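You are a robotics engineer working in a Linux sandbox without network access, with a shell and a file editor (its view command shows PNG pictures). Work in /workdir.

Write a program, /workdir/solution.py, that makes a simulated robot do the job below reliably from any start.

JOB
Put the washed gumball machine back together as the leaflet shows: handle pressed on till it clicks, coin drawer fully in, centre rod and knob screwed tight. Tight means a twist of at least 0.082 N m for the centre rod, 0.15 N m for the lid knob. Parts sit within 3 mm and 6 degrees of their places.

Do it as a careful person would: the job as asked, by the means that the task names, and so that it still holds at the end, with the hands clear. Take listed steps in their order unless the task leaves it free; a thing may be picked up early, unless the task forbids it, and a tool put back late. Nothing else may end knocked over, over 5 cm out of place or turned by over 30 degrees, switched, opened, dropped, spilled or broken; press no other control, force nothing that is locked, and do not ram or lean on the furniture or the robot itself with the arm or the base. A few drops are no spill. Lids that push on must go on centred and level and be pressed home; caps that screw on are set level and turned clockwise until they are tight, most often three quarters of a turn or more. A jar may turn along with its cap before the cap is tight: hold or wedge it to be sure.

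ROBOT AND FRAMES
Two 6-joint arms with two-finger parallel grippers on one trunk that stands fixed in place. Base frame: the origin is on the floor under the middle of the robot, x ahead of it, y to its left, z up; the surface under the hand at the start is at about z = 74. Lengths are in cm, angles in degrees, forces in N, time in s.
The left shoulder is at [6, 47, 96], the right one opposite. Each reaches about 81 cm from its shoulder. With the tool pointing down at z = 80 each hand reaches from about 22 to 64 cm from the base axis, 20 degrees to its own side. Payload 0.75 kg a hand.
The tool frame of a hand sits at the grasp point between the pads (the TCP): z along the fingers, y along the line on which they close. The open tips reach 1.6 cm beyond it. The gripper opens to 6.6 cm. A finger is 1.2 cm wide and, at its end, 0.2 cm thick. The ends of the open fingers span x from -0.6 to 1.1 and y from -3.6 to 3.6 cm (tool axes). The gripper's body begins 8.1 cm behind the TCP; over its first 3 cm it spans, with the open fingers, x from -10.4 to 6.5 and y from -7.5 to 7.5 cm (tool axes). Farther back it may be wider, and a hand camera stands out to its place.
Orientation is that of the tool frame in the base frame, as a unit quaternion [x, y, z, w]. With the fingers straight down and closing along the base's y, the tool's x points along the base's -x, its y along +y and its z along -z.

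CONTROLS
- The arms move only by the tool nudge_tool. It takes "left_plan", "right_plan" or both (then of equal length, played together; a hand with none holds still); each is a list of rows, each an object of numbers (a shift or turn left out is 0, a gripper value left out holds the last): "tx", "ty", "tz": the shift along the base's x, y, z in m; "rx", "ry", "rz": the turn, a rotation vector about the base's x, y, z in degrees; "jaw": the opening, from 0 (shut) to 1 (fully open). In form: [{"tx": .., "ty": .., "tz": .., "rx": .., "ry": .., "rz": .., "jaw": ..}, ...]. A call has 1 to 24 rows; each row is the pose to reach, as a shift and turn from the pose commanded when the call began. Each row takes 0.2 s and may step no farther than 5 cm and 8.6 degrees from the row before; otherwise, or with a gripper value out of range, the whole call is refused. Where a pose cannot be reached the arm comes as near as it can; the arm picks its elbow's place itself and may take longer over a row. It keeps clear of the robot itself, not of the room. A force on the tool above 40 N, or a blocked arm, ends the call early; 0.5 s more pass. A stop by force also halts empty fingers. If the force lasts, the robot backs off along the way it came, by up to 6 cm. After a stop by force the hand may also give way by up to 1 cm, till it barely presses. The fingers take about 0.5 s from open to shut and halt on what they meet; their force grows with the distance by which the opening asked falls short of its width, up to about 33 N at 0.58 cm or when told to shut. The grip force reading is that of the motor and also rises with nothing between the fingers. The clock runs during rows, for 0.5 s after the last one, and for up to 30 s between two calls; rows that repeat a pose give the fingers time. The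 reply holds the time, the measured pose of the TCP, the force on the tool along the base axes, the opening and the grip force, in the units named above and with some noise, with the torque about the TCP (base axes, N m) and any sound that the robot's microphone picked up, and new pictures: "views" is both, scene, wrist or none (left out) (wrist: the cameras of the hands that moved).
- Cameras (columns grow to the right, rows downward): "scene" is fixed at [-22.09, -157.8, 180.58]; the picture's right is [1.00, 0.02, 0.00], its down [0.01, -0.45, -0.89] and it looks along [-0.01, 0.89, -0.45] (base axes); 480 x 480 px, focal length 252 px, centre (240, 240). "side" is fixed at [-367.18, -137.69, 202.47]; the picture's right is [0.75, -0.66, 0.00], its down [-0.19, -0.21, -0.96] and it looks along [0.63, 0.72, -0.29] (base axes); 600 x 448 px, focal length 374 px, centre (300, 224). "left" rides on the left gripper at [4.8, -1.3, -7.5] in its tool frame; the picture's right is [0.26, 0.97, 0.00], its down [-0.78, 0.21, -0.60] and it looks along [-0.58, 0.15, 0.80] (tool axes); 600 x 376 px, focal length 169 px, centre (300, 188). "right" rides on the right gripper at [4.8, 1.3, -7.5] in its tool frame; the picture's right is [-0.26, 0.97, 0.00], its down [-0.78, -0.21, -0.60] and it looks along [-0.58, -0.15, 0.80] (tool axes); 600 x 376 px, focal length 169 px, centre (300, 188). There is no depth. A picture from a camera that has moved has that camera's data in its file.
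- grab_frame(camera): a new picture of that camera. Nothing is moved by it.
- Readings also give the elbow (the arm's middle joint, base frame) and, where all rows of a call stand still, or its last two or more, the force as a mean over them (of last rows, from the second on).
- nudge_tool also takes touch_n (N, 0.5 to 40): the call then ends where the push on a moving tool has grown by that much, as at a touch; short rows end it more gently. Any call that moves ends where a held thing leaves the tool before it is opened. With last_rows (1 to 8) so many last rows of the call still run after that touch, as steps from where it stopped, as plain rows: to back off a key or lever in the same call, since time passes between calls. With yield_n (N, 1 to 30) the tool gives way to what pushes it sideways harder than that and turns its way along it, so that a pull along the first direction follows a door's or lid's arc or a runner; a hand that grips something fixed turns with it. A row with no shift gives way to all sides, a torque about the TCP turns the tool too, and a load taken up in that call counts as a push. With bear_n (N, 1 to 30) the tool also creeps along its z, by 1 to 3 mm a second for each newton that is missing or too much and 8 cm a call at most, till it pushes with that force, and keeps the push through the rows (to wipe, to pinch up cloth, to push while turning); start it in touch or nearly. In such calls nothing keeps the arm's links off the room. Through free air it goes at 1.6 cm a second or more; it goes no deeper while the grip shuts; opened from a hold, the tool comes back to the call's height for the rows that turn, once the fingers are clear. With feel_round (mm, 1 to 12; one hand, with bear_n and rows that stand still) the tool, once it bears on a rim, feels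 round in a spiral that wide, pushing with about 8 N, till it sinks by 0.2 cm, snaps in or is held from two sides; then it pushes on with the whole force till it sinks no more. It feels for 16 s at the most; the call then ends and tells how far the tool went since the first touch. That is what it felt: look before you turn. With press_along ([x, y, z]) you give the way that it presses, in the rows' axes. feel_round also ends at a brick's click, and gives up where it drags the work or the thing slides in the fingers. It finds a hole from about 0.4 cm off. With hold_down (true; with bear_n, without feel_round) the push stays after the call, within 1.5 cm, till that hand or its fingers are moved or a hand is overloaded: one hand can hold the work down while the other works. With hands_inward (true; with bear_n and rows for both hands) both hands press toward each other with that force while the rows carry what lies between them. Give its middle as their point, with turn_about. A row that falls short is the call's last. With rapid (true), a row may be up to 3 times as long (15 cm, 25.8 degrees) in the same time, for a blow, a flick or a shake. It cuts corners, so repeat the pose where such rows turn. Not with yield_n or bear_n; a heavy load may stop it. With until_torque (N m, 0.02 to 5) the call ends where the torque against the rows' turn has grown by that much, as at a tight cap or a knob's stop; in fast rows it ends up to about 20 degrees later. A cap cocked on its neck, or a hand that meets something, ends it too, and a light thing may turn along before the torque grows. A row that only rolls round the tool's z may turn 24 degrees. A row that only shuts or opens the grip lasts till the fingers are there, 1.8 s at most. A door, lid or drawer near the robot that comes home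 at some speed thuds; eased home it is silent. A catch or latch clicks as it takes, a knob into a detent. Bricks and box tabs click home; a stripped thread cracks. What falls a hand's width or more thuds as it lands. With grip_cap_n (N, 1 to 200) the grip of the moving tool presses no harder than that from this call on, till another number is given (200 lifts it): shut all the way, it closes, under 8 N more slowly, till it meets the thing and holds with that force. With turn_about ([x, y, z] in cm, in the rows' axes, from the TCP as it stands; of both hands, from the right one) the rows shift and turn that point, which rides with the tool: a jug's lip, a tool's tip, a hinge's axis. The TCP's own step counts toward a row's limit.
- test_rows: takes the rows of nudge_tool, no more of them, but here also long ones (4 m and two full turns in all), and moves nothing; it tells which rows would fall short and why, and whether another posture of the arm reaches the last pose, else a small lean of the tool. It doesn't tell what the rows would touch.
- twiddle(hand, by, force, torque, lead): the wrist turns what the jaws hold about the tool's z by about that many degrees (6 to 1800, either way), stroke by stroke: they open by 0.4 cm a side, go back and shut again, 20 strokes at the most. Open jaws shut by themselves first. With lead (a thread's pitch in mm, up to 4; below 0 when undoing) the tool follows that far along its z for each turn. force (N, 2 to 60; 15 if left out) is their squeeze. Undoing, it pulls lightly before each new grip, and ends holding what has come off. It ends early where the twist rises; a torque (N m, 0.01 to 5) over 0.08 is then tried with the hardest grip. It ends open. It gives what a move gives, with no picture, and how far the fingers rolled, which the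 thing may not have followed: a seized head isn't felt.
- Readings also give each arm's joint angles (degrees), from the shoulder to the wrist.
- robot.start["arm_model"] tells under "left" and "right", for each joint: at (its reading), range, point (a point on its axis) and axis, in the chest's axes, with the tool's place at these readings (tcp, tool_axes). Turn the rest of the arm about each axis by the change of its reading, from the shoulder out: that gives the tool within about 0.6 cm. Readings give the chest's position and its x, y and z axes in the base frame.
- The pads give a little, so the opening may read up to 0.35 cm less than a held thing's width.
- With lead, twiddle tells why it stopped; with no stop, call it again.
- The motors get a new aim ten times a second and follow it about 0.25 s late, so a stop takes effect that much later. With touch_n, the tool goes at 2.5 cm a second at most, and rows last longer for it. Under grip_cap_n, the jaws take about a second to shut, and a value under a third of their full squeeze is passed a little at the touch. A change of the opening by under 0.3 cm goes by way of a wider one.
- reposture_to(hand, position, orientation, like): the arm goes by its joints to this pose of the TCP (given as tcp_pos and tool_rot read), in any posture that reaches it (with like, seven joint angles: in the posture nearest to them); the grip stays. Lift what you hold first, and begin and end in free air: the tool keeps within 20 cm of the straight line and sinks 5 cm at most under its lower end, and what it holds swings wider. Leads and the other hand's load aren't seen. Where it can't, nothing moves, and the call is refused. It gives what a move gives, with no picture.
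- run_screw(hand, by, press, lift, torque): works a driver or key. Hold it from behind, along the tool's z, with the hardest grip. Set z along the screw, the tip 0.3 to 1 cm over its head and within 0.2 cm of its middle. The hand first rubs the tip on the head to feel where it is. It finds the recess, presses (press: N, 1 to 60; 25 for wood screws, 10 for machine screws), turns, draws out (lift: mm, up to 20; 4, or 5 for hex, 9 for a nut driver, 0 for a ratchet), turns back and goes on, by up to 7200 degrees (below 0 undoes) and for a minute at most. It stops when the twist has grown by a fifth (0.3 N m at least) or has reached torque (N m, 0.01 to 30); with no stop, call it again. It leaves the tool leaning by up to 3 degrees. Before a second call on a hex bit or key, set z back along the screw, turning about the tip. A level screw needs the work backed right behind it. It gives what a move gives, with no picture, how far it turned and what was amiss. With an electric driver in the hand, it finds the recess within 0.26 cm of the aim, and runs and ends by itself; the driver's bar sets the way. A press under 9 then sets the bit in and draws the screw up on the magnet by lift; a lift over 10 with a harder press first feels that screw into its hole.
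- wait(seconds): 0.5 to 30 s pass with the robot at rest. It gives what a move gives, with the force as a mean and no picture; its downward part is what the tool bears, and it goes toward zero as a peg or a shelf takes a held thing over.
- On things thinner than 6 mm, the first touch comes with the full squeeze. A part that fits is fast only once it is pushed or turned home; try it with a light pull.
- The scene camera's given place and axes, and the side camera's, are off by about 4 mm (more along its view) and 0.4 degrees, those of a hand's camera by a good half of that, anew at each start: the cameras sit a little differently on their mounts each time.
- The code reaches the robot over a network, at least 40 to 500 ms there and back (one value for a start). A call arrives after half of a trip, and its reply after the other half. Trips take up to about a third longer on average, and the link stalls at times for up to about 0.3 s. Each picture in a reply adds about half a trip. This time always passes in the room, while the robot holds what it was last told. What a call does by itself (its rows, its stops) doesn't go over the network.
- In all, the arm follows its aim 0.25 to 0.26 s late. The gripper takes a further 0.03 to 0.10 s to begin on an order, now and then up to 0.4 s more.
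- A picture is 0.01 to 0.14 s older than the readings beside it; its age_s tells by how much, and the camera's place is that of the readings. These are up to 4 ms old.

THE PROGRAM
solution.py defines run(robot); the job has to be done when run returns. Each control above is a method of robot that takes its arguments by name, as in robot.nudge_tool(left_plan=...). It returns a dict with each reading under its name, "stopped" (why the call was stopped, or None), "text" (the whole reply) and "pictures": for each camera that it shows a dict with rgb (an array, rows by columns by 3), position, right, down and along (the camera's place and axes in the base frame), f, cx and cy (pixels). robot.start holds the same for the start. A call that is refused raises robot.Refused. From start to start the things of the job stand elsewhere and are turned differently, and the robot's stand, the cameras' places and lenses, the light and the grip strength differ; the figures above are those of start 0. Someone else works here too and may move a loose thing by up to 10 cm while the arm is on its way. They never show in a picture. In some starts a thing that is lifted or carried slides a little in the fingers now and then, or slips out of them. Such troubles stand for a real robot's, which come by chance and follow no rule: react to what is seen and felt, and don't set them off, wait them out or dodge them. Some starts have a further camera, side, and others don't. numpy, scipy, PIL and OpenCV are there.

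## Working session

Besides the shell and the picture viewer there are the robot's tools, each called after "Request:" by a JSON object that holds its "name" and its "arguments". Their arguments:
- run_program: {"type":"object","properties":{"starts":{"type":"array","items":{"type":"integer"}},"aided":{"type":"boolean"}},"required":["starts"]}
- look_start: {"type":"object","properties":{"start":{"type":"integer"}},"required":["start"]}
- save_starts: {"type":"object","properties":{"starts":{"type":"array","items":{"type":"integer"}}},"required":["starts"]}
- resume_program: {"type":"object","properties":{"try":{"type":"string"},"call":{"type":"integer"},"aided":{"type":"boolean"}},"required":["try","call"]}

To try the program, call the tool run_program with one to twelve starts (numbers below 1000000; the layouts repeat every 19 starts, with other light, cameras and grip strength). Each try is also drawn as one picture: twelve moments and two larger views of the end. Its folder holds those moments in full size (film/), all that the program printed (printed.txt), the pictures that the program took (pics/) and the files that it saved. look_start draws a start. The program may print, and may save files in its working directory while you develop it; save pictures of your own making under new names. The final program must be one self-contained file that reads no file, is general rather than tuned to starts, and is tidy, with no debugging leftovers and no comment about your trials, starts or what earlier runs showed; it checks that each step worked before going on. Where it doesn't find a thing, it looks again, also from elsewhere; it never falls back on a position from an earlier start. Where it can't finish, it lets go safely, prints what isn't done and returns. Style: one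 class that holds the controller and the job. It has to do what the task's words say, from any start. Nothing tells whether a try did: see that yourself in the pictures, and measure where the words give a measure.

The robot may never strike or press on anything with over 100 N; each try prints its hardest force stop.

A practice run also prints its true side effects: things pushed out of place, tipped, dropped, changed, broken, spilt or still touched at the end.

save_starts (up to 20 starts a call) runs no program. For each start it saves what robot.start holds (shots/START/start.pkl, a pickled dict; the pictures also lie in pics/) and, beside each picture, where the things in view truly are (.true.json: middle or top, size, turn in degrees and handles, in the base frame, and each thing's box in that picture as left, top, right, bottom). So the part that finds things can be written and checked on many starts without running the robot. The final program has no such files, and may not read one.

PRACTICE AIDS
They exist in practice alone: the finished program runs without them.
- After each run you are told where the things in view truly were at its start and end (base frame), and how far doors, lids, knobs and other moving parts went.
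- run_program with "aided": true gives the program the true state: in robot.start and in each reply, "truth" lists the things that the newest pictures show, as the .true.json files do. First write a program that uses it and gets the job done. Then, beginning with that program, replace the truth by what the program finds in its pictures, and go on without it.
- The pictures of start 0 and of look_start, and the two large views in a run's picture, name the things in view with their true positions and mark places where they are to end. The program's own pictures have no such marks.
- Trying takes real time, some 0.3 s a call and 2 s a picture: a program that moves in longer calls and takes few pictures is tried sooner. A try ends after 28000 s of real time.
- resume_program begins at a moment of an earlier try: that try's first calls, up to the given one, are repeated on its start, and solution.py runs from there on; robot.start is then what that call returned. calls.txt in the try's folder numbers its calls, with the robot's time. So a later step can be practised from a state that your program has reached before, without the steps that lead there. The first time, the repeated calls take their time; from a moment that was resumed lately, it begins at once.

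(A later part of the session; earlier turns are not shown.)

```bash
cd /workdir && cat src/e_vision.py src/f_holds.py
```

```text
# ---------------------------------------------------------------- pictures

def finger_shape(gap):
    """Edges of the fingers, by which a camera finds how it sits on its hand."""
    def at(s, x, z, out=0.0):
        return x, s * (gap / 2 + 0.005 + 0.097 * (1.56 - z) + out), z
    return join(*[shape for s in (1, -1) for shape in (
        lines([at(s, -2.072, -4), at(s, -0.086, 1.56), at(s, 0.829, 1.56)], -s * Y),
        lines([at(s, 0.829, 1.56, 0.407), at(s, 1.591, -2, 1.446)], X),
        lines([at(s, -1.074, -4), at(s, 0.286, -0.197)], -s * Y),
        lines([at(s, 1.034, -4), at(s, 0.697, -2.289)], -s * Y))])


FINGER_HULLS = (
    [(-0.09, 0, 1.56), (0.83, 0, 1.56), (0.83, 0.42, 1.56), (-2.1, 0.55, -4), (1.93, 0.55, -4), (1.6, 1.82, -2), (1.6, 2.3, -4)],
    [(x, y, z) for x, z in ((1.7, -3.5), (2.45, -4.2), (2.9, -5), (3.05, -5.7), (2.9, -6.4), (-1, -4)) for y in (0.6, 2.25)],
    [(x, y, z) for x, z in ((-2.1, -3.9), (2.6, -6.3), (1.5, -8), (-2.6, -7.5)) for y in (0.5, 2.3)])


def given_pose(picture):
    return pose(picture['position'], Rotation.from_matrix(np.c_[picture['right'], picture['down'], picture['along']]).as_matrix())


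def pixels(view, points):
    return points[..., :2] / np.maximum(points[..., 2:], 0.2) * view.focal + view.centre


def rays(view, uv):
    return np.concatenate([(uv - view.centre) / view.focal, np.ones(np.shape(uv)[:-1] + (1,))], -1)


def round_kernel(radius):
    return cv2.getStructuringElement(cv2.MORPH_ELLIPSE, (2 * radius + 1,) * 2)


def finger_mask(view, mount, gap):
    mask = np.zeros(view.image.shape[:2], np.uint8)
    for s, hull in product((1, -1), FINGER_HULLS):
        uv = pixels(view, carry(inverse(mount), (np.array(hull) + Y * gap / 2) * (1, s, 1)))
        cv2.fillConvexPoly(mask, cv2.convexHull(np.round(uv).astype(np.int32)), 1)
    mask[-28:] = 1
    mask = cv2.erode(cv2.dilate(mask, round_kernel(8)), round_kernel(5))
    return cv2.copyMakeBorder(mask[2:-2, 2:-2], 2, 2, 2, 2, cv2.BORDER_CONSTANT, value=1)


def look_up(image, uv, kind=cv2.INTER_LINEAR):
    """The image's values at any array of pixel places."""
    flat = uv.reshape(-1, uv.shape[-2], 2).astype(np.float32)
    out = cv2.remap(image, flat, None, kind, borderMode=cv2.BORDER_REPLICATE)
    return out.reshape(uv.shape[:-1] + image.shape[2:])


def crowding(uv, normal, length):
    """How many model edges run through the picture at each edge point; together they count as one."""
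    pairs = cKDTree(uv).query_pairs(7, output_type='ndarray')
    i, j = np.r_[pairs, pairs[:, ::-1]].T
    apart, reach = uv[i] - uv[j], np.clip(length[j], 1, 7)
    share = np.maximum(1 - np.abs(dot(apart, normal[j, ::-1] * (-1, 1))) / reach, 0) * np.minimum(length[j], 1)
    share *= np.exp(-0.5 * (dot(apart, normal[j]) / 1.2) ** 2) * dot(normal[i], normal[j]) ** 2
    return np.maximum(np.minimum(length, 1) + np.bincount(i, share, len(uv)), 1)


def edges_in(view, model, seen, blockers=NO_FACES):
    """The model's edge points that show when it has pose seen in the camera's frame."""
    p, t, out, facing = outline(model, inverse(seen)[:3, 3])
    points = carry(seen, p)
    uv = pixels(view, points)
    show = np.flatnonzero(facing & (points[:, 2] > 1) & (look_up(view.mask, uv, cv2.INTER_NEAREST) == 0))
    faces = np.concatenate([carry(seen, model['faces']), blockers])
    show = show[~hidden(points[show], faces, 0.06 + 2.2 * np.maximum(model['rounding'][show], 0))]
    p, points, uv = p[show], points[show], uv[show]
    along = (pixels(view, points + 0.01 * t[show] @ seen[:3, :3].T) - uv) / 0.01
    normal = unit(along)[:, ::-1] * (-1, 1)
    pull = (np.c_[normal, -dot(normal, points[:, :2]) / points[:, 2]] * view.focal / points[:, 2:]) @ seen[:3, :3]
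    sign = np.where(dot(pull, out[show]) < 0, -1, 1)[:, None]
    length = norm(along) * model['spacing'][show]
    return SimpleNamespace(uv=uv, normal=normal * sign, slope=np.c_[pull, np.radians(np.cross(p, pull))] * sign,
                           weight=np.minimum(length / 4, 1) / crowding(uv, normal, length), contrast=model['contrast'],
                           share=len(show) / max(facing.sum(), 1))


def contrast_across(view, edges, offsets, width):
    """How fast the colour changes along each edge point's normal."""
    line = edges.uv[:, None] + offsets[:, None] * edges.normal[:, None]
    along = edges.normal[:, None, ::-1] * (-1, 1)
    colours = np.mean([look_up(view.image, line + k * along, cv2.INTER_CUBIC) for k in np.linspace(-width, width, 4)], 0)
    change = norm(np.gradient(colours, offsets, axis=1)) / 1.73 / edges.contrast
    return change * (look_up(view.mask, line, cv2.INTER_NEAREST) == 0)


def nearest_edges(view, edges, reach):
    """For each edge point, how far along its normal the picture has an edge, and how clear that is."""
    offsets = np.arange(-reach - 3, reach + 3.01, 0.5)
    change = contrast_across(view, edges, offsets, 1.5)
    peak = (change >= cv2.dilate(change, np.ones((1, 3)))) & (change > 0.45 * cv2.dilate(change, np.ones((1, 9))))
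    peak &= np.abs(offsets) <= reach + 0.5
    best = (peak * change / (change + 2) * np.exp(-0.5 * (offsets / (0.6 * reach)) ** 2)).argmax(1).clip(1, len(offsets) - 2)
    a, b, c = (change[np.arange(len(best)), best + k] for k in (-1, 0, 1))
    found = peak[np.arange(len(best)), best] & (a > 0) & (c > 0)
    return offsets[best] + found * 0.25 * (a - c) / np.minimum(a - 2 * b + c, -1e-6), found * b ** 2 / (b ** 2 + 1)


def rough_fit(view, model, seen, doubt, blockers):
    """Searches the whole range of doubt (a covariance) for the poses whose edges lie best on the picture's."""
    edges = edges_in(view, model, seen, blockers)
    if len(edges.uv) < 12:
        return [seen]
    values, vectors = np.linalg.eigh(doubt)
    root = vectors * np.sqrt(np.maximum(values, 0))
    keep = np.linspace(0, len(edges.uv) - 1, min(len(edges.uv), 220)).astype(int)
    slope, weight = (edges.slope @ root)[keep], edges.weight[keep] / edges.weight[keep].sum()
    scatter = np.percentile(norm(slope), 80)
    if scatter < 1:
        return [seen]
    reach = int(np.clip(3.5 * scatter, 6, 70))
    change = contrast_across(view, edges, np.arange(-reach, reach + 1.), 2.5)[keep]
    change = change ** 2 / (change ** 2 + 4)
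    change -= 0.7 * cv2.blur(change, (13, 1))
    random = np.random.default_rng(0)
    tries = random.normal(size=(5000, 6)) * 1.2
    for blur in [b for b in (6, 4, 2.7, 1.8) if b < scatter / 2.5] + [1.2, 0.8, 0.6]:
        soft = cv2.GaussianBlur(cv2.dilate(change, np.ones((1, 2 * int(blur) + 1))), (0, 0), sigmaX=blur, sigmaY=0.01)
        soft[:, [0, -1]] = 0
        at = np.clip(np.rint(tries @ slope.T).astype(int) + reach, 0, 2 * reach)
        best = tries[np.argsort(0.004 * dot(tries, tries) - soft[np.arange(len(keep)), at] @ weight)[:80]]
        nearby = np.linalg.cholesky(np.linalg.inv((slope.T * weight) @ slope / (0.45 * blur) ** 2 + 8 * np.eye(6)))
        tries = np.r_[best, np.repeat(best, 25, 0) + random.normal(size=(2000, 6)) @ nearby.T]
    rivals = [b for b in best if np.sqrt(((slope @ (b - best[0])) ** 2) @ weight) > 2]
    return [moved(seen, root @ b) for b in [best[0]] + rivals[:1]]


def judged(view, model, seen, blockers, penalty=0):
    """How well a pose agrees with the picture. Worth is the share of its edges that fit, less a penalty; evidence is
    their amount beyond chance, by which poses are compared."""
    edges = edges_in(view, model, seen, blockers)
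    weight, worth = edges.weight.sum(), -1
    if weight > 5:
        miss, clear = nearest_edges(view, edges, 1.5)
        worth = (clear * np.exp(-0.5 * (miss / 0.7) ** 2)) @ edges.weight / weight - penalty
    return SimpleNamespace(seen=seen, worth=worth, weight=weight, evidence=(worth - 0.3) * max(weight, 5), share=edges.share,
                           knowledge=np.zeros((6, 6)))


def convincing(found):
    return found.worth > 0.33 + 0.6 / np.sqrt(found.weight + 1)


def fine_fit(view, model, seen, expected, doubt, blockers):
    """Pulls the pose onto the nearest edges; also gives what the picture tells of it (knowledge)."""
    prior, knowledge = np.linalg.inv(doubt + spread(0.002, 0.01)), np.zeros((6, 6))
    for reach in (5, 3.5, 2.5, 2, 1.5):
        edges = edges_in(view, model, seen, blockers)
        if edges.weight.sum() < 5:
            break
        miss, clear = nearest_edges(view, edges, reach)
        weight = edges.weight * clear / (1 + (miss / (0.35 * reach)) ** 2)
        weight *= 1 / 0.35 ** 2 / np.sqrt(1 + edges.weight.sum() / 20)
        knowledge = (edges.slope.T * weight) @ edges.slope
        seen = moved(seen, np.linalg.solve(knowledge + prior, edges.slope.T @ (weight * miss) + prior @ step_between(seen, expected)))
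    away = step_between(expected, seen)
    found = judged(view, model, seen, blockers, 0.004 * away @ prior @ away)
    found.knowledge = knowledge
    return found


def fit(view, model, expected, doubt, blockers=NO_FACES):
    """The model's pose in the camera's frame, given where it is expected and the doubt of that."""
    starts = rough_fit(view, model, expected, doubt, blockers)
    if np.abs(step_between(expected, starts[0]) / np.repeat([0.3, 2], 3)).max() > 1:
        starts += rough_fit(view, model, starts[0], doubt * 0.1, blockers)[:1]
    if starts[0] is not expected:
        starts.append(expected)
    return max((fine_fit(view, model, s, expected, doubt, blockers) for s in starts), key=lambda found: found.evidence)


def clearness(view, camera, places):
    """How well a camera with this pose would show each place: from 0 (hidden, far or at a slant) to 1."""
    points = carry(inverse(camera), places)
    free = (look_up(view.mask, pixels(view, points), cv2.INTER_NEAREST) == 0) & (points[..., 2] > 5)
    return free * np.clip((58 - norm(points)) / 28, 0, 1) * (camera[..., 2:3, 3] - TABLE) / norm(points)


# ---------------------------------------------------------------- the table from above
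# Maps have one value for each cell of the table. A tint is a colour's brightness, redness and blueness beside the table's.

CELL = 0.5
CELLS = np.stack(np.meshgrid(np.arange(10, 92, CELL), np.arange(-76, 76, CELL), [TABLE], indexing='ij'), -1)[:, :, 0]
WORK_AREA = (np.abs(CELLS[..., 0] - 50) < 30) & (np.abs(CELLS[..., 1]) < 66)


def look(tint, tolerance, height, radius, hole=0.0):
    """How a part looks from above: a disc of this tint at this height."""
    return SimpleNamespace(tint=np.array(tint), tolerance=np.array(tolerance), height=height, radius=radius, hole=hole)


RED, BLACK, CHROME = ((-0.85, 0.95, 0.05), (0.9, 0.5, 0.15)), ((-1.6, 0, 0), (0.7, 0.15, 0.15)), ((-0.7, 0, 0), (0.45, 0.1, 0.1))
LOOKS = dict(body=look(*RED, 6, 6.5), lid=look(*RED, 1, 4.5), baffle=look((-0.75, -0.6, -0.5), (0.6, 0.3, 0.25), 0.3, 4.6),
             ring=look(*BLACK, 1, 5.6, 4), wheel=look((0.17, 0.012, -0.04), (0.15, 0.04, 0.022), 1, 4.6),
             rest=look((-0.55, 0.2, -0.33), (0.4, 0.08, 0.1), 0.7, 3.2), drawer=look(*BLACK, 1.5, 3),
             globe=look((-0.1, -0.045, -0.012), (0.3, 0.025, 0.03), 4.5, 6), plate=look((-0.5, 0.15, -0.8), (0.8, 0.25, 0.6), 1.6, 1.2),
             knob=look((-0.6, 0.25, -0.9), (0.8, 0.25, 0.45), 1, 1.3), handle=look((-1.3, 0, 0), (0.65, 0.15, 0.15), 1.6, 1.3),
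             chute=look(*CHROME, 1.2, 2.2))


def tints(view, camera):
    """The picture's tints; the table's own colour is taken from its middle, and its brightness locally."""
    colours = np.log(view.image + 8)
    tint = np.dstack([colours.mean(2), colours[..., 0] - colours[..., 1], colours[..., 2] - colours[..., 1]])
    middle = CELLS[(np.abs(CELLS[..., 0] - 52) < 20) & (np.abs(CELLS[..., 1] - 3) < 40)][::3]
    samples = look_up(tint, pixels(view, carry(inverse(camera), middle)))[clearness(view, camera, middle) > 0]
    if len(samples) < 50:
        return np.full_like(tint, np.nan)
    typical = samples[::len(samples) // 50 or 1]
    alike = (np.abs(samples - typical[:, None]) < (0.3, 0.02, 0.02)).all(-1)
    tint -= np.median(samples[alike[alike.sum(1).argmax()]], 0)
    table = ((np.abs(tint) < (0.45, 0.025, 0.025)).all(-1) & (view.mask == 0)).astype(np.float32)
    tint[..., 0] -= cv2.blur(tint[..., 0] * table, (91, 91)) / (cv2.blur(table, (91, 91)) + 0.02)
    return tint


def looks_bare(tint):
    return (np.abs(tint) < (0.45, 0.03, 0.03)).all(-1)


def around(place, radius):
    return norm(CELLS[..., :2] - place[:2]) < radius


def disc_mean(values, radius, hole=0.0):
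    offsets = norm(np.stack(np.meshgrid(*[np.arange(-24, 25) * CELL] * 2), -1))
    kernel = np.clip((radius - offsets) / CELL + 0.5, 0, 1) * (offsets >= hole)
    return cv2.filter2D(values, -1, kernel / kernel.sum())


def silhouette(view, model, seen):
    mask = np.zeros(view.mask.shape, np.uint8)
    points = carry(seen, outline(model, inverse(seen)[:3, 3])[0])
    if points[:, 2].min() > 2:
        cv2.fillConvexPoly(mask, cv2.convexHull(np.round(pixels(view, points)).astype(np.int32)), 1)
    return cv2.dilate(mask, round_kernel(3))


# ---------------------------------------------------------------- how the parts are held and put in

ROUND, FLATS = np.arange(0, 360, 20), np.arange(30, 390, 60)
CENTRED = np.array([0.08, 0, 0.8])  # a pinch on the wrist's axis, for what is screwed
LEANS = np.array([-58, -50, -40, -25, -10, 0, 10, 20, 30, 40, 47])
UPRIGHT, SKEWS = LEANS[2:], (0, -22, 22)


def grasps(contact, width, azimuths, leans=LEANS, about=(0,), skews=(0,), best=5, spare=1.8, final=True, pinch=PINCH,
           extra=0.0):
    """Grasps in a part's frame. The fingertips meet at contact and close along y turned by the azimuth; the hand
    leans away from its camera's side; about repeats all that round the part's axis. The hand may approach skewed,
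    and then turns the part as it shuts. Only final grasps can fit the part."""
    about, azimuth, lean, skew = grid(about, azimuths, leans, skews)
    fields = dict(tool=(4, 4), approach=(4, 4), pinch=3, cost=(), width=(), opening=(), about=(), lean=(), final=())
    found = np.recarray(len(lean), [(name, bool if name == 'final' else float, shape) for name, shape in fields.items()])
    found.tool, found.approach = (spin(Z, about) @ pose(contact) @ spin(Z, azimuth + k * skew) @ spin(Y, 180 + lean) @ pose(-pinch)
                                  for k in (0, 1))
    found.cost = np.minimum(((lean - best) / 25) ** 2, np.abs(lean - best) / 15) + np.abs(skew) / 6 + extra
    found.width, found.opening = width, np.minimum(width + spare + 0.6 * (skew != 0), OPEN)
    found.final, found.pinch, found.about, found.lean = final, pinch, about, lean
    return found


def hub_grasps(height, width, leans):
    return [grasps((0, 0, height), width, ROUND, leans), grasps((0, 0, height), width, ROUND, np.setdiff1d(LEANS, leans), final=False)]


GRASPS = {name: np.concatenate(families).view(np.recarray) for name, families in dict(
    body=[grasps((0, 5.15, 7.2), 0.7, [0, 180], np.r_[UPRIGHT, 54, 60], about=[0, 90, 180, 270], spare=2.3)],
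    drawer=[grasps((3.2, 0, 1.45), 1.12, [0], [25, 30, 35, 40, 45], best=38),
            grasps((0.5, 0, 1.4), 3.96, [0, 180], skews=SKEWS, final=False),
            grasps((-3.9, 0, 1.6), 0.3, [90, 270], LEANS[2:], final=False)],
    chute=[grasps((0, -0.1, 1.4), 3.1, [270], [25, 30, 35, 40, 45], best=35),
           grasps((0, -0.2, 1.5), 3.1, [270], LEANS[5:], skews=SKEWS, final=False),
           grasps((0, -0.2, 1.5), 3.1, [90], LEANS[:6], skews=SKEWS, final=False),
           grasps((0, 1.31, 1.9), 5, [90, 270], spare=1.6, final=False),
           grasps((0, 1.31, 3), 0.38, [0, 180], skews=SKEWS, final=False)],
    plate=[grasps((0, 1.66, 1.25), 3, [90], [30, 35, 40, 45], best=42),
           grasps((0, 1.66, 1.25), 3, [90, 270], skews=SKEWS, final=False),
           grasps((0, 1.66, 1.3), 1.33, [0, 180], spare=1.3, final=False)],
    handle=[grasps((0, 0, 1.75), 3.8, [90], [25, 30, 35, 40, 45], about=[0, 180], best=36),
            grasps((0, 0, 1.75), 3.8, [90, 270], final=False),
            grasps((0, 0, 1.85), 1.08, [0, 180], skews=(0, -25, 25, -45, 45), final=False)],
    wheel=hub_grasps(1.75, 2.78, UPRIGHT), baffle=hub_grasps(1.1, 2.26, UPRIGHT), lid=hub_grasps(1.95, 2.64, UPRIGHT[:5]),
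    rod=[grasps((0, 0, 10), 1.21, FLATS, [0], best=0, pinch=CENTRED),
         grasps((0, 0, 10), 1.21, FLATS, [-62, -54, -47, -40, -30, -20, 58], skews=(0, -18, 18), best=0, extra=2.5)],
    ring=[grasps((0, 5.22, 1.45), 0.55, [0, 180], UPRIGHT, about=ROUND, spare=1.6)],
    globe=[grasps((0, 3.85, 9.75), 0.3, [0, 180], np.r_[UPRIGHT, 54], about=ROUND, spare=2.2)],
    knob=[grasps((0, 0, 1.05), 2.56, ROUND, [0], pinch=CENTRED), grasps((0, 0, 0.9), 2.56, ROUND, final=False)]).items()}


def stage(out, aside=(0, 0, 0), tilt=(0, 0, 0), within=(0.05, 0.05, 0.05)):
    """A pose on the way in: how far the nose is before the entry, its offset and tilt, and its tolerance (body's axes)."""
    return SimpleNamespace(out=out, aside=np.array(aside), tilt=np.array(tilt), within=np.array(within))


def entry(way, gates, play, clear=0, nose=(0, 0, 0), stages=None, guide='body', spare=1.2):
    """From its seat a part comes out along way (body's frame); it passes narrow places at the gates and is free beyond
    them and clear. Its nose (own frame) goes in first, with about this play, by these stages. Guide is the part that
    it has to be lined up with, and spare how far the fingers may open on it."""
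    stages = stages or [stage(0.17, within=0.05 + 0.07 * np.abs(way)), stage(-0.45)]
    return SimpleNamespace(way=way, gates=gates, play=np.array(play), clear=max([clear] + gates), nose=nose, stages=stages,
                           guide=guide, spare=spare)


DOWN_THE_FACE = [stage(0.75, (0, -0.25, 0), within=(0.2, 0.15, 0.3)), stage(0.25, (0, -0.25, 0), within=(0.15, 0.15, 0.12)),
                 stage(0.2, (0, 0.1, 0), within=(0.04, 0.17, 0.12)), stage(-0.4, (0, 0.1, 0))]
CORNER_FIRST = [stage(0.2, (0, -0.25, -0.25), (0, -9, 4.5), (0.15, 0.12, 0.1)), stage(-0.17, (0, -0.25, -0.25), (0, -9, 4.5), (0.08, 0.2, 0.2)),
                stage(-0.17, (0, 0.3, 0.45), (0, -9, 4.5), (0.15, 0.25, 0.25)), stage(-0.9, (0, 0.2, 0.35), (0, -4.5, 2))]
EDGE_FIRST = [stage(0.25, (0, -0.55, 0), (-5, 0, 0), (0.1, 0.15, 0.15)), stage(-0.3, (0, -0.55, 0), (-5, 0, 0), (0.15, 0.2, 0.15)),
              stage(-0.35, (0, 0.4, 0), (-5, 0, 0), (0.2, 0.35, 0.2)), stage(-0.9, (0, 0.3, 0))]
LEVEL = (0.11, 0.11, 0)
ENTRIES = dict(
    drawer=entry(X, [5.71], (0, 0.1, 0.1), nose=(-4.05, 1.98, 2.19), stages=CORNER_FIRST),
    chute=entry(Z, [8], (0.12, 0, 0), nose=(0, 1.5, 0), stages=DOWN_THE_FACE),
    plate=entry(Z, [4.6], (0.12, 0, 0), nose=(0, -2.4, 0), stages=DOWN_THE_FACE, spare=0.4),
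    handle=entry(-Y, [0.9], (0.08, 0, 0.08), stages=[stage(0.4, within=(0.05, 0.15, 0.05)), stage(-0.6)], guide='plate'),
    wheel=entry(Z, [2.8, 2], LEVEL), baffle=entry(Z, [0.8], LEVEL), rod=entry(Z, [2.1], LEVEL),
    ring=entry(Z, [0.4], LEVEL, 13.4), globe=entry(Z, [0.9], (0.2, 0.2, 0), 12.7, (0, 4.8, 0), EDGE_FIRST),
    lid=entry(Z, [2, 0.7], LEVEL, 3, guide='rod'), knob=entry(Z, [], LEVEL, 0.7, guide='rod'))
THREADS = dict(rod=SimpleNamespace(start=0.6, tight=0.082), knob=SimpleNamespace(start=0.7, tight=0.15))  # cm, N m
HANGING = ('ring', 'globe')  # held by their wall, so that they sag in the fingers


def symmetries(name):
    """The turns of the body's frame that leave the part's seat as it is."""
    seat = PARTS[name].seat
    return seat @ spin(Z, np.arange(0, 360, 20 if name == 'rod' else PARTS[name].period or 20)) @ inverse(seat)


def is_home(name, miss):
    """Whether a part that is this step away from its seat counts as in place."""
    period = PARTS[name].period
    turned = period and name not in THREADS and abs(wrap(miss[5], period)) > 5
    return norm(miss[:3]) < 0.3 and norm(miss[3:5]) < 3.5 and not turned
```

```bash
cd /workdir && cat src/g_core.py
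```

```text
# ---------------------------------------------------------------- the controller and the job

ARM_DOUBT = np.r_[1.5, 1.5, 1.5, 3, 3, 3, 0, 0.05, 0.3, 0.5, 0.5, 0, 0.04, 0.04, 0.06, 0.2, 0.2, 0.2] + 1e-4
READING_NOISE = spread(0.04, 0.15)
# Doubts of a held part's pose: as just gripped, at rest, after sliding and after swivelling in the pinch.
GRIPPED, STILL = spread(0.08, 0.04, 0.08, 0.8, 1.5, 0.8), spread(0.06, 0.01, 0.06, 0.1, 1.2, 0.1)
SLID, SWUNG = spread(0.3, 0.02, 0.3, 0.4, 2.5, 0.4), spread(0.08, 0.02, 0.08, 0.3, 3.5, 0.3)
SIDE_PARTS = ('drawer', 'chute', 'plate', 'handle')
STAGES = (['drawer'], ['chute', 'plate', 'handle'], ['wheel', 'baffle', 'rod', 'ring', 'globe', 'lid', 'knob'])
SWEEP = 9  # how far the machine reaches from its axis
PARKED = np.array([5, -35, 105, 0, 90, 0.])


class Assembler:
    """Finds the parts, calibrates the arms on them, and assembles the machine. A step that fails raises RuntimeError."""

    def __init__(self, robot):
        self.robot = robot
        self.random = np.random.default_rng(1)
        self.arms = {side: SimpleNamespace(side=side, errors=slice(18 * k, 18 * k + 18), held=None, job=None, friction=np.c_[np.zeros(6), PLAY],
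                                           friction_doubt=np.diag([0.25, 0.1]) * PLAY[:, None, None] ** 2)
                     for k, side in enumerate(SIDES)}
        self.clicks, self.handle_clicked = 0, False
        self.take_readings(robot.start)
        self.guess = np.r_[np.zeros(36), TABLE]
        self.guess_doubt = np.r_[ARM_DOUBT, ARM_DOUBT, 0.3]
        self.estimate, self.covariance = self.guess.copy(), np.diag(self.guess_doubt ** 2)
        self.sightings, self.spots, self.fitted, self.ignored, self.lost = [], {}, [], [], set()
        self.machine, self.setbacks, self.homes, self.under_way = PARTS['body'].model, [], {}, None
        self.views, self.backdrop, self.unknown = [], shift(70, 0, TABLE) @ spin(Y, 25), [solid((20, 120), 100, (0, TABLE + 15))]
        for arm in self.arms.values():
            arm.aim, arm.aim_known = arm.read, False
            self.find_mount(arm, robot.start['pictures'][arm.side])

    # ------------------------------------------------------------ readings and plain moves

    def take_readings(self, reply):
        self.reply = reply
        self.clicks += any(word in reply['text'].partition('heard:')[2].split('\n')[0] for word in ('snap', 'click'))
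        for side, arm in self.arms.items():
            arm.read, arm.gap = read_angles(side, reply), reply[side + '_finger_gap']

    def angles(self, arm, read=None):
        return true_angles(arm.side, self.estimate[arm.errors], arm.read if read is None else read)

    def readings_for(self, arm, q):
        return q - (self.angles(arm, q) - q)

    def tool(self, arm):
        return tool_at(arm.side, self.angles(arm))

    def other(self, arm):
        return next(a for a in self.arms.values() if a is not arm)

    def command(self, control, arm, **arguments):
        """Calls a control that moves the arm by itself, after which its aim is known only roughly."""
        self.take_readings(getattr(self.robot, control)(**arguments))
        arm.aim, arm.aim_known = arm.read, False
        if arm.held and ('left the tool' in (self.reply['stopped'] or '') or arm.gap < min(0.12, arm.held_gap - 0.25)):
            name, arm.held = arm.held, None
            self.new_spot(name, self.tool(arm) @ arm.hold)
            self.lose(name, 'slipped out of the fingers')

    def lose(self, name, why):
        """Ends the step; the part has to be found again."""
        self.lost |= {name, 'rest'} if name == 'rod' else {name}
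        self.views = []
        raise RuntimeError('the %s %s' % (PARTS[name].title, why))

    def send(self, arm, aims, gap=None, turn_limit=8.3, **options):
        """Rows that aim the joints at these readings. Tells whether they ran to their end."""
        corners = np.r_[[arm.aim], aims]
        poses = tool_at(arm.side, corners)
        steps = step_between(poses[:-1], poses[1:])
        turns = np.maximum(norm(steps[:, 3:]), np.abs(np.diff(corners, axis=0)).max(1))
        pieces = np.maximum(norm(steps[:, :3]) / 4.8, turns / turn_limit).astype(int) + 1
        aims = np.concatenate([np.linspace(a, b, n + 1)[1:] for a, b, n in zip(corners, aims, pieces)])
        for rows in np.array_split(aims, -(-len(aims) // 24)):
            origin, poses = tool_at(arm.side, arm.aim), tool_at(arm.side, rows)
            steps = np.c_[(poses[:, :3, 3] - origin[:3, 3]) / 100, rotvec(poses @ inverse(origin))]
            plan = [dict(zip(('tx', 'ty', 'tz', 'rx', 'ry', 'rz'), step.tolist())) for step in steps]
            if gap is not None:
                plan[0]['jaw'], gap = float(np.clip(gap / OPEN, 0, 1)), None
            known = arm.aim_known
            self.command('nudge_tool', arm, **{arm.side + '_plan': plan}, **options)
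            if self.reply['stopped']:
                return False
            arm.aim, arm.aim_known = rows[-1], known
        return True

    def slack(self, arm, q):
        """By how much the joints' aim must differ from their readings for the arm to bear only itself."""
        return arm.friction[:, 0] + DROOP * gravity_loads(arm.side, q)

    def follow(self, arm, path, gap=None, free=True, force=(0, 0, 0)):
        """Moves through rows of joint angles, each aim leading by the friction that the joint has to overcome."""
        if not arm.aim_known:
            self.reposture(arm, self.angles(arm))
        readings, way, ways = self.readings_for(arm, path), np.zeros(6), []
        steps = np.diff(np.r_[[arm.read], readings], axis=0)
        for step, ahead in zip(steps, np.cumsum(steps[::-1], 0)[::-1]):
            way = np.where(np.abs(step) + np.abs(ahead) > 0.03, np.sign(step), way)
            ways.append(way)
        play = arm.friction[:, 1] + DRAG * np.abs(gravity_loads(arm.side, readings))
        push = lead_for(arm.side, readings[-1], force)
        aims = readings + self.slack(arm, readings) + np.array(ways) * play
        rest = readings[-1] + self.slack(arm, readings[-1]) + push
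        aims = np.r_[aims, aims[-1] + np.outer([0.33, 0.67, 1], push)] if push.any() else aims
        done = self.send(arm, np.r_[aims, aims[-1:], aims[-1:], [rest]], gap)
        if done and free:
            self.learn_friction(arm, way, readings[-1] - arm.read, np.abs(steps).sum(0))
        return done

    def learn_friction(self, arm, way, shortfall, distance):
        """Kalman step for the middle and half width of each joint's dead band."""
        doubt = arm.friction_doubt + np.diag([1, 0.3]) * (PLAY ** 2 * (0.01 + 0.08 * min(distance.max() / 20, 1)))[:, None, None]
        slope = np.stack([np.abs(way), way], 1)
        cross = (doubt @ slope[..., None])[..., 0]
        gain = cross / (dot(slope, cross) + 0.13 ** 2 + (0.1 * min(distance.max() / 10, 1)) ** 2)[:, None]
        arm.friction += gain * np.clip(shortfall, -0.6, 0.6)[:, None]
        arm.friction[:, 1] = np.clip(arm.friction[:, 1], 0.2 * PLAY, 2 * PLAY)
        arm.friction_doubt = doubt - gain[:, :, None] * cross[:, None]

    def paced(self, arm, corners, pace):
        """Rows along a line through joint space, at most pace cm apart, that start and end gently."""
        part = np.linspace(0, 1, 41)[1:, None]
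        q = np.concatenate([corners[:1]] + [a + part * (b - a) for a, b in zip(corners, corners[1:])])
        tools = tool_at(arm.side, q)
        steps = step_between(tools[:-1], tools[1:])
        rows = np.max([norm(steps[:, :3]) / pace, norm(steps[:, 3:]) / min(2 * pace, 6.5),
                       np.abs(np.diff(q, axis=0)).max(1) / 8], 0)
        rows = np.r_[0, np.cumsum(rows + 1e-9)]
        count = int(np.ceil(rows[-1])) + 2 * (rows[-1] > 1.5)
        speed = np.minimum(np.minimum(np.arange(1, count + 1), np.arange(count, 0, -1)) / 3, 1)
        at = np.cumsum(speed) / speed.sum() * rows[-1]
        return np.stack([np.interp(at, rows, joint) for joint in q.T], 1)

    def line(self, arm, start, end, q=None):
        """Joint angles along a straight line of the tool."""
        step = step_between(start, end)
        count = int(max(norm(step[:3]) / 2, norm(step[3:]) / 6)) + 2
        path = [self.angles(arm) if q is None else q]
        for tool in moved(start, np.linspace(0, 1, count)[:, None] * step):
            path.append(posture_near(arm.side, tool, path[-1]))
        return np.array(path[1:])

    def slide(self, arm, tool, pace=1.5, gap=None, free=True, force=(0, 0, 0)):
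        """Moves the tool along a straight line, and then pushes with the force."""
        path = self.line(arm, self.tool(arm), tool)
        if leeway(path).min() < -9:
            raise RuntimeError('a short move lies out of reach')
        return self.follow(arm, self.paced(arm, path, pace), gap, free, force)

    def settle(self, arm, tool, point=PINCH, within=0.05, axes=np.eye(3), tries=7, free=True):
        """Corrects the tool's pose till a point of it (tool frame) lies within the given distances along the axes."""
        weights = np.eye(6) / 0.7
        weights[:3, :3] = tool[:3, :3].T @ axes / within
        for _ in range(tries):
            q = self.angles(arm)
            miss = step_between(tool_at(arm.side, q + np.r_[np.zeros((1, 6)), np.eye(6)]) @ pose(point), tool @ pose(point)) @ weights
            if norm(miss[0, :3]) < 1 and norm(miss[0, 3:]) < 1.3:
                break
            slope, effort = (miss[0] - miss[1:]).T, np.diag([0.1, 0.3, 0.3, 0.3, 0.3, 0.3])
            for stiff in (1e4, 0):
                step = np.linalg.solve(slope.T @ slope + effort + np.diag([0, stiff, 0, 0, 0, 0]), slope.T @ miss[0])
                if norm((miss[0] - slope @ step)[3:]) < 0.9:
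                    break
            step = np.where(np.abs(step) < 0.025, 0, step)
            self.follow(arm, self.paced(arm, np.array([q, q + step]), 0.5), free=free)

    def roll(self, arm, angle, turn_limit=23, **options):
        """Turns the hand clockwise about its own axis, by the last joint alone."""
        return self.send(arm, np.tile(arm.aim + (0, 0, 0, 0, 0, SIDES[arm.side] * angle), (3, 1)), None, turn_limit, **options)

    def grip(self, arm, gap, force=200):
        """Opens or shuts the fingers without moving the arm."""
        self.send(arm, np.tile(arm.aim, (3, 1)), gap, grip_cap_n=force)

    # ------------------------------------------------------------ calibration
    # The unknowns are each arm's errors, the table's height and the spots (x, y, heading) where parts were seen.

    def new_spot(self, name, place, doubt=(2, 2, 30), lie=None):
        """From now on the part counts as lying about at this pose; earlier sightings stay with its old spot."""
        if lie is None:
            lie = self.spots[name].lie if name in self.spots else np.eye(4)
        flat = place @ inverse(lie)
        values = [flat[0, 3], flat[1, 3], heading(flat)]
        self.spots[name] = SimpleNamespace(at=len(self.estimate) + np.arange(3), lie=lie)
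        self.guess, self.estimate = np.r_[self.guess, values], np.r_[self.estimate, values]
        self.guess_doubt = np.r_[self.guess_doubt, doubt]
        self.covariance = np.pad(self.covariance, (0, 3))
        self.covariance[-3:, -3:] = np.diag(np.square(doubt))

    def spot_in_machine(self, name, place):
        """Gives a part a spot at a pose that is not flat on the table."""
        self.new_spot(name, place, (0.2, 0.2, 3), spin(Z, -heading(place)) @ shift(*-place[:2, 3], -self.estimate[36]) @ place)

    def where(self, name):
        if name in self.fitted:
            return self.where('body') @ PARTS[name].seat
        x, y, angle = self.estimate[self.spots[name].at]
        return shift(x, y, self.estimate[36]) @ spin(Z, angle) @ self.spots[name].lie

    def camera(self, view):
        arm = self.arms[view.side]
        return moved(tool_at(arm.side, self.angles(arm, view.read)) @ arm.mount, self.estimate[arm.errors][12:])

    def mount(self, arm):
        return moved(arm.mount, self.estimate[arm.errors][12:])

    def expected(self, arm, read, at, lie):
        """Poses of spots in the camera's frame, their slopes by the unknowns that matter, and those unknowns."""
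        unknowns = np.c_[np.tile(np.r_[arm.errors, 36], (len(at), 1)), at]
        v = self.estimate[unknowns] + np.r_[np.zeros((1, 22)), np.eye(22)][:, None] * 0.01
        camera = moved(tool_at(arm.side, true_angles(arm.side, v, read)) @ arm.mount, v[..., 12:18])
        seen = inverse(camera) @ shift(v[..., 19], v[..., 20], v[..., 18]) @ spin(Z, v[..., 21]) @ lie
        return seen[0], np.moveaxis(step_between(seen[0], seen[1:]), 0, -1) / 0.01, unknowns

    def foresee(self, arm, read, name):
        """Where a part should show in the camera's frame at these readings, and the doubt of that."""
        spot = self.spots[name]
        seen, slope, unknowns = self.expected(arm, read, np.tile(spot.at, (len(read), 1)), spot.lie)
        return seen, slope @ self.covariance[np.ix_(unknowns[0], unknowns[0])] @ np.swapaxes(slope, 1, 2)

    def record(self, view, name, found):
        noise = seen_from(found.seen, READING_NOISE)
        knowledge = found.knowledge @ np.linalg.inv(np.eye(6) + noise @ found.knowledge)
        self.sightings.append(SimpleNamespace(side=view.side, read=view.read, spot=self.spots[name], seen=found.seen,
                                              knowledge=(knowledge + knowledge.T) / 2))
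        for _ in range(3):
            self.improve_estimate()

    def improve_estimate(self):
        """One robust Gauss-Newton step over all sightings."""
        normal = np.diag(self.guess_doubt ** -2.0)
        pull = normal @ (self.guess - self.estimate)
        for arm in self.arms.values():
            own = [s for s in self.sightings if s.side == arm.side]
            if not own:
                continue
            seen, slopes, unknowns = self.expected(arm, *(np.array(v) for v in zip(*[(s.read, s.spot.at, s.spot.lie) for s in own])))
            misses = step_between(seen, np.array([s.seen for s in own]))
            for s, slope, index, miss in zip(own, slopes, unknowns, misses):
                s.misfit = miss @ s.knowledge @ miss
                weight = s.knowledge / (1 + getattr(s, 'tried', 0) * s.misfit / 25)
                s.tried = 1
                normal[np.ix_(index, index)] += slope.T @ weight @ slope
                pull[index] += slope.T @ weight @ miss
        self.covariance = np.linalg.inv(normal)
        self.estimate = self.estimate + self.covariance @ pull

    # ------------------------------------------------------------ looking

    def view_of(self, arm, picture):
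        return SimpleNamespace(side=arm.side, read=arm.read, focal=picture['f'],
                               centre=np.array([picture['cx'], picture['cy']]) - 0.5,
                               image=cv2.GaussianBlur(picture['rgb'].astype(np.float32), (0, 0), 0.6),
                               mask=np.zeros(picture['rgb'].shape[:2], np.uint8))

    def find_mount(self, arm, picture):
        tool = inverse(given_pose(picture)) @ tool_at(arm.side, arm.read)
        arm.lens = self.view_of(arm, picture)
        found = fit(arm.lens, sampled(finger_shape(arm.gap), 0.15), tool, seen_from(tool, spread(0.25, 0.2)))
        arm.mount = inverse(found.seen if found.worth > 0.5 else tool)
        arm.lens.mask = finger_mask(arm.lens, arm.mount, 0)

    def picture(self, arm):
        view = self.view_of(arm, self.robot.grab_frame(camera=arm.side)['pictures'][arm.side])
        view.mask = finger_mask(view, self.mount(arm), arm.gap)
        return view

    def blockers(self, view, name, seen):
        """Triangles, in the camera's frame, of the other parts that may stand in front of one that has pose seen."""
        arm, back = self.arms[view.side], inverse(self.camera(view))
        faces = [NO_FACES]
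        if arm.held not in (None, name):
            faces.append(carry(inverse(self.mount(arm)) @ arm.hold, PARTS[arm.held].model['faces']))
        for other in set(self.lying()) - self.lost - {name}:
            there = back @ self.where(other)
            if norm(np.cross(there[:3, 3], unit(seen[:3, 3]))) < 14 and there[2, 3] < seen[2, 3] + 12:
                faces.append(carry(there, self.model_of(other)['faces']))
        return np.concatenate(faces)

    def model_of(self, name):
        return self.machine if name == 'body' else PARTS[name].model

    def lying(self):
        """The parts that lie on the table."""
        held = [arm.held for arm in self.arms.values()]
        return [name for name in self.spots if name not in held and name not in self.fitted]

    def measure(self, view, name):
        """Fits a part on the table in a picture. Gives its pose as this camera sees it, or None if it is not there."""
        seen, doubt = (v[0] for v in self.foresee(self.arms[view.side], view.read[None], name))
        found = fit(view, self.model_of(name), seen, 2 * (doubt + seen_from(seen, READING_NOISE)), self.blockers(view, name, seen))
        if not convincing(found):
            return None
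        self.record(view, name, found)
        return self.camera(view) @ found.seen

    def fit_held(self, view, hold, doubt):
        """Fits the held part; doubt is the covariance of its pose about the fingertips, in the tool's axes."""
        arm = self.arms[view.side]
        seen = inverse(self.mount(arm)) @ hold
        found = fit(view, self.model_of(arm.held), seen, seen_from(pose(-arm.grasp.pinch) @ hold, doubt), self.blockers(view, arm.held, seen))
        found.hold = self.mount(arm) @ found.seen
        return found

    def measure_held(self, view, doubt=None):
        """Checks how the part sits in the hand. Unless a doubt is given, it counts as moved only on clear evidence."""
        arm = self.arms[view.side]
        best = self.fit_held(view, arm.hold, spread(0, 0) if doubt is None else doubt)
        rivals = [(self.fit_held(view, arm.hold, STILL), 0.08)] if doubt is None else []

        def swivelled(axis, angles):
            return pose(arm.grasp.pinch) @ spin(axis, np.outer(angles, (1, -1)).ravel()) @ pose(-arm.grasp.pinch) @ arm.hold

        if arm.held in HANGING:
            rivals += [(self.fit_held(view, hold, GRIPPED), 0.04) for hold in swivelled(X, [1, 3, 5.5, 8])]
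        if best.worth < 0.75 * arm.clearness:
            rivals += [(self.fit_held(view, arm.hold, SLID), 0.13)]
            rivals += [(self.fit_held(view, hold, SWUNG), 0.16) for hold in swivelled(Y, [6, 13, 21, 30])]
        weight = max(best.weight, 5)
        best = max([(best, 0)] + rivals, key=lambda rival: rival[0].evidence - rival[1] * weight)[0]
        if best.worth > 0.3:
            arm.hold, arm.clearness = best.hold, max(best.worth, 0.5 * (arm.clearness + best.worth), 0.55)
        return best.worth > 0.3

    # ------------------------------------------------------------ keeping clear

    def obstacles(self, skip=(), close=None, body=None):
        """Poses and blocks of the table, the robot's stand, what stands behind the parts, and the parts.
        With close, the fingers' ends may come near the table and the parts so named; body puts the machine elsewhere."""
        blocks = [(shift(z=self.estimate[36]), solid(200, 200, (-50, 0)), close is not None and 'close'),
                  (np.eye(4), solid((-30, 19), 67, (0, 84)), None), (self.backdrop, solid((0, 60), 100, 60), None)]
        blocks += [(pose(shoulder(side)), disc(8, -15, 6), 'base') for side in SIDES] + [(np.eye(4), block, None) for block in self.unknown]
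        blocks += [(self.where(name), disc(PARTS[name].reach + 7, 0, 2 * PARTS[name].solids[0].half[2]), None)
                   for name in self.lost if name in self.spots]
        machine = ['body'] + self.fitted if body is not None else []
        return blocks + [(body @ PARTS[name].seat if name in machine else self.where(name), block, name in (close or ()) and 'close')
                         for name in self.lying() + self.fitted if name not in (*skip, *self.ignored) for block in PARTS[name].solids]

    def balls(self, arm, gap=None):
        """Balls that cover the hand and what it holds, in the tool's frame."""
        balls = hand_balls(arm.side, arm.gap if gap is None else gap)
        if arm.held:
            load = balls_of(PARTS[arm.held].solids)
            balls = np.r_[balls, np.c_[carry(arm.hold, load[:, :3]), load[:, 3]]]
        return balls

    def clearance(self, arm, q, balls, obstacles, alone=False):
        """For each posture, the middles of the arm's balls and how far each is from touching anything."""
        middles, radii = arm_balls(arm.side, q, balls)
        room = np.full(middles.shape[:-1], 30.0)
        low, high = middles.reshape(-1, 3).min(0), middles.reshape(-1, 3).max(0)
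        for place, block, kind in obstacles:
            middle = carry(place, block.middle)
            if norm(middle - np.clip(middle, low, high)) < norm(block.half) + 9:
                own = slice(6 * (kind == 'close'), len(balls) if kind == 'base' else None)
                room[..., own] = np.minimum(room[..., own], distance_to(block, carry(inverse(place), middles[..., own, :])))
        if not alone:
            other = self.other(arm)
            theirs, sizes = arm_balls(other.side, self.angles(other), self.balls(other))
            near = norm(theirs - np.clip(theirs, low, high)) < 16
            if near.any():
                room = np.minimum(room, (norm(middles[..., None, :] - theirs[near]) - sizes[near]).min(-1) - 1)
        return middles, room - radii

    def route(self, arm, goal, balls, care=1.0):
        """Corners of a free path through joint space, found in a road map whose roads are checked as needed."""
        start, obstacles = self.angles(arm), self.obstacles()
        ends, end_room = self.clearance(arm, np.array([start, goal]), balls, obstacles)
        margin = care * np.where(balls_are_fine(balls), 1.8, 2.5)
        lean = angle_between(tool_at(arm.side, np.array([start, goal]))[:, :3, :3] @ arm.hold[:3, 2], Z).max() if arm.held else 0

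        def free(q):
            middles, room = self.clearance(arm, q, balls, obstacles)
            needed = np.minimum(margin, (end_room - 0.15 / care + 0.15 * care * norm(middles[:, None] - ends)).min(1))
            upright = arm.held not in TOP_HEAVY or angle_between(tool_at(arm.side, q)[:, :3, :3] @ arm.hold[:3, 2], Z) < lean + 15
            return (room >= needed).all(1) & upright

        tools = tool_at(arm.side, np.array([start, goal]))
        nodes = [start, goal]
        for part, up, back in product((0, 0.33, 0.67, 1), (0, 3, 7, 12, 18, 26), (0, 7, 15)):
            q = start + part * (goal - start)
            tool = pose(tools[0, :3, 3] + part * (tools[1, :3, 3] - tools[0, :3, 3]), tool_at(arm.side, q)[:3, :3])
            if arm.held in TOP_HEAVY and lean < 20:
                top = tool[:3, :3] @ arm.hold[:3, 2]
                tool[:3, :3] = turn(np.degrees(np.cross(top, Z))) @ tool[:3, :3]
            tool[:3, 3] += up * Z + back * unit((shoulder(arm.side) - tool[:3, 3]) * (1, 1, 0))
            nodes.append(posture_near(arm.side, tool, q))
        for end, back, up in product((0, 1), (2, 5, 9), (0, 3, 8)):
            nodes.append(posture_near(arm.side, shift(z=up) @ tools[end] @ shift(z=-back), nodes[end]))
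        part = self.random.random((120, 1))
        nodes = np.r_[nodes, start + part * (goal - start) + self.random.normal((0, -15, 0, 0, 0, 0), (15, 15, 20, 25, 25, 30), (120, 6))]
        nodes = np.r_[nodes[:2], [q for q in nodes[2:] if leeway(q) > 1] or np.zeros((0, 6))]
        nodes = nodes[free(nodes) | (np.arange(len(nodes)) < 2)]
        roads = norm((nodes[:, None] - nodes) * (1, 1, 0.8, 0.4, 0.5, 0.3)) + 6 + 25 * (np.outer(nodes[:, 4], nodes[:, 4]) < 0)
        checked = set()
        for _ in range(400):
            way, before = [1], dijkstra(roads, indices=0, return_predecessors=True)[1]
            if before[1] < 0:
                break
            while way[-1]:
                way.append(before[way[-1]])
            for a, b in zip(way, way[1:]):
                if (a, b) not in checked:
                    count = int(roads[a, b] / 1.5) + 2
                    if not free(np.linspace(nodes[a], nodes[b], count)[1:-1]).all():
                        roads[a, b] = roads[b, a] = 0
                        break
                    checked.add((a, b))
            else:
                return nodes[way[::-1]]
        if care > 0.4:
            return self.route(arm, goal, balls, care * 0.6)
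        raise RuntimeError('no free way for the %s arm' % arm.side)

    def travel(self, arm, goal, gap=None):
        """Takes the arm to a posture by a free path."""
        for _ in range(3):
            corners = self.route(arm, goal, self.balls(arm, max(arm.gap, gap or 0)))
            flips = np.flatnonzero(corners[1:, 4] * corners[:-1, 4] < 0) + 1
            for k, leg in enumerate(np.split(corners, flips)):
                if k:
                    self.reposture(arm, leg[0])
                if len(leg) > 1 and not self.follow(arm, self.paced(arm, np.r_[[self.angles(arm)], leg[1:]], 2.5 if arm.held else 3.5), gap):
                    break
            if np.abs(self.angles(arm) - goal).max() < 8:
                return
        raise RuntimeError('the %s arm did not get where it was sent' % arm.side)

    def reposture(self, arm, q):
        """Goes by the joints, which passes the straight wrist and leaves the aim exactly known."""
        aim = self.readings_for(arm, q)
        aim += self.slack(arm, aim)
        tool = tool_at(arm.side, aim)
        try:
            self.command('reposture_to', arm, hand=arm.side, position=tool[:3, 3].tolist(),
                         orientation=Rotation.from_matrix(tool[:3, :3]).as_quat().tolist(), like=np.insert(aim, 2, 0).tolist())
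        except self.robot.Refused:
            raise RuntimeError('the %s arm cannot change its posture' % arm.side) from None
        if not self.reply['stopped']:
            arm.aim, arm.aim_known = aim, True

    def park(self, arm):
        if np.abs(self.angles(arm) - PARKED).max() > 8:
            self.travel(arm, PARKED)

    def effort(self, arm, q):
        """Cost of a posture: the way there, and lack of room for the joints."""
        return (0.02 * norm((q - self.angles(arm)) * (1, 1, 1, 0.6, 0.6, 0.5)) + 3 * np.exp(-np.maximum(leeway(q), 0) / 8)
                + 3 * (q[..., 4] < 0) + 0.00015 * q[..., 3] ** 2)

    def viewpoints(self, arm, target, distances, slopes, azimuths=np.arange(0, 360, 30), margin=2.0):
        """Postures from which the camera has the target in the free part of its picture, and their lines of sight."""
        distance, slope, azimuth, roll = grid(distances, slopes, azimuths, np.arange(0, 360, 30))
        camera = pose(target) @ spin(Z, azimuth) @ spin(Y, 90 + np.array(slope)) @ spin(Z, roll) @ shift(z=-distance)
        tools = camera @ spin(X, -24) @ inverse(self.mount(arm))
        q = postures(arm.side, tools)[0]
        good = np.flatnonzero((leeway(q) > 4) & (tools[:, 2, 2] < -0.2))
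        if len(good):
            good = good[self.clearance(arm, q[good], self.balls(arm), self.obstacles())[1].min(1) > margin]
        return q[good], camera[good, :3, 3]
```

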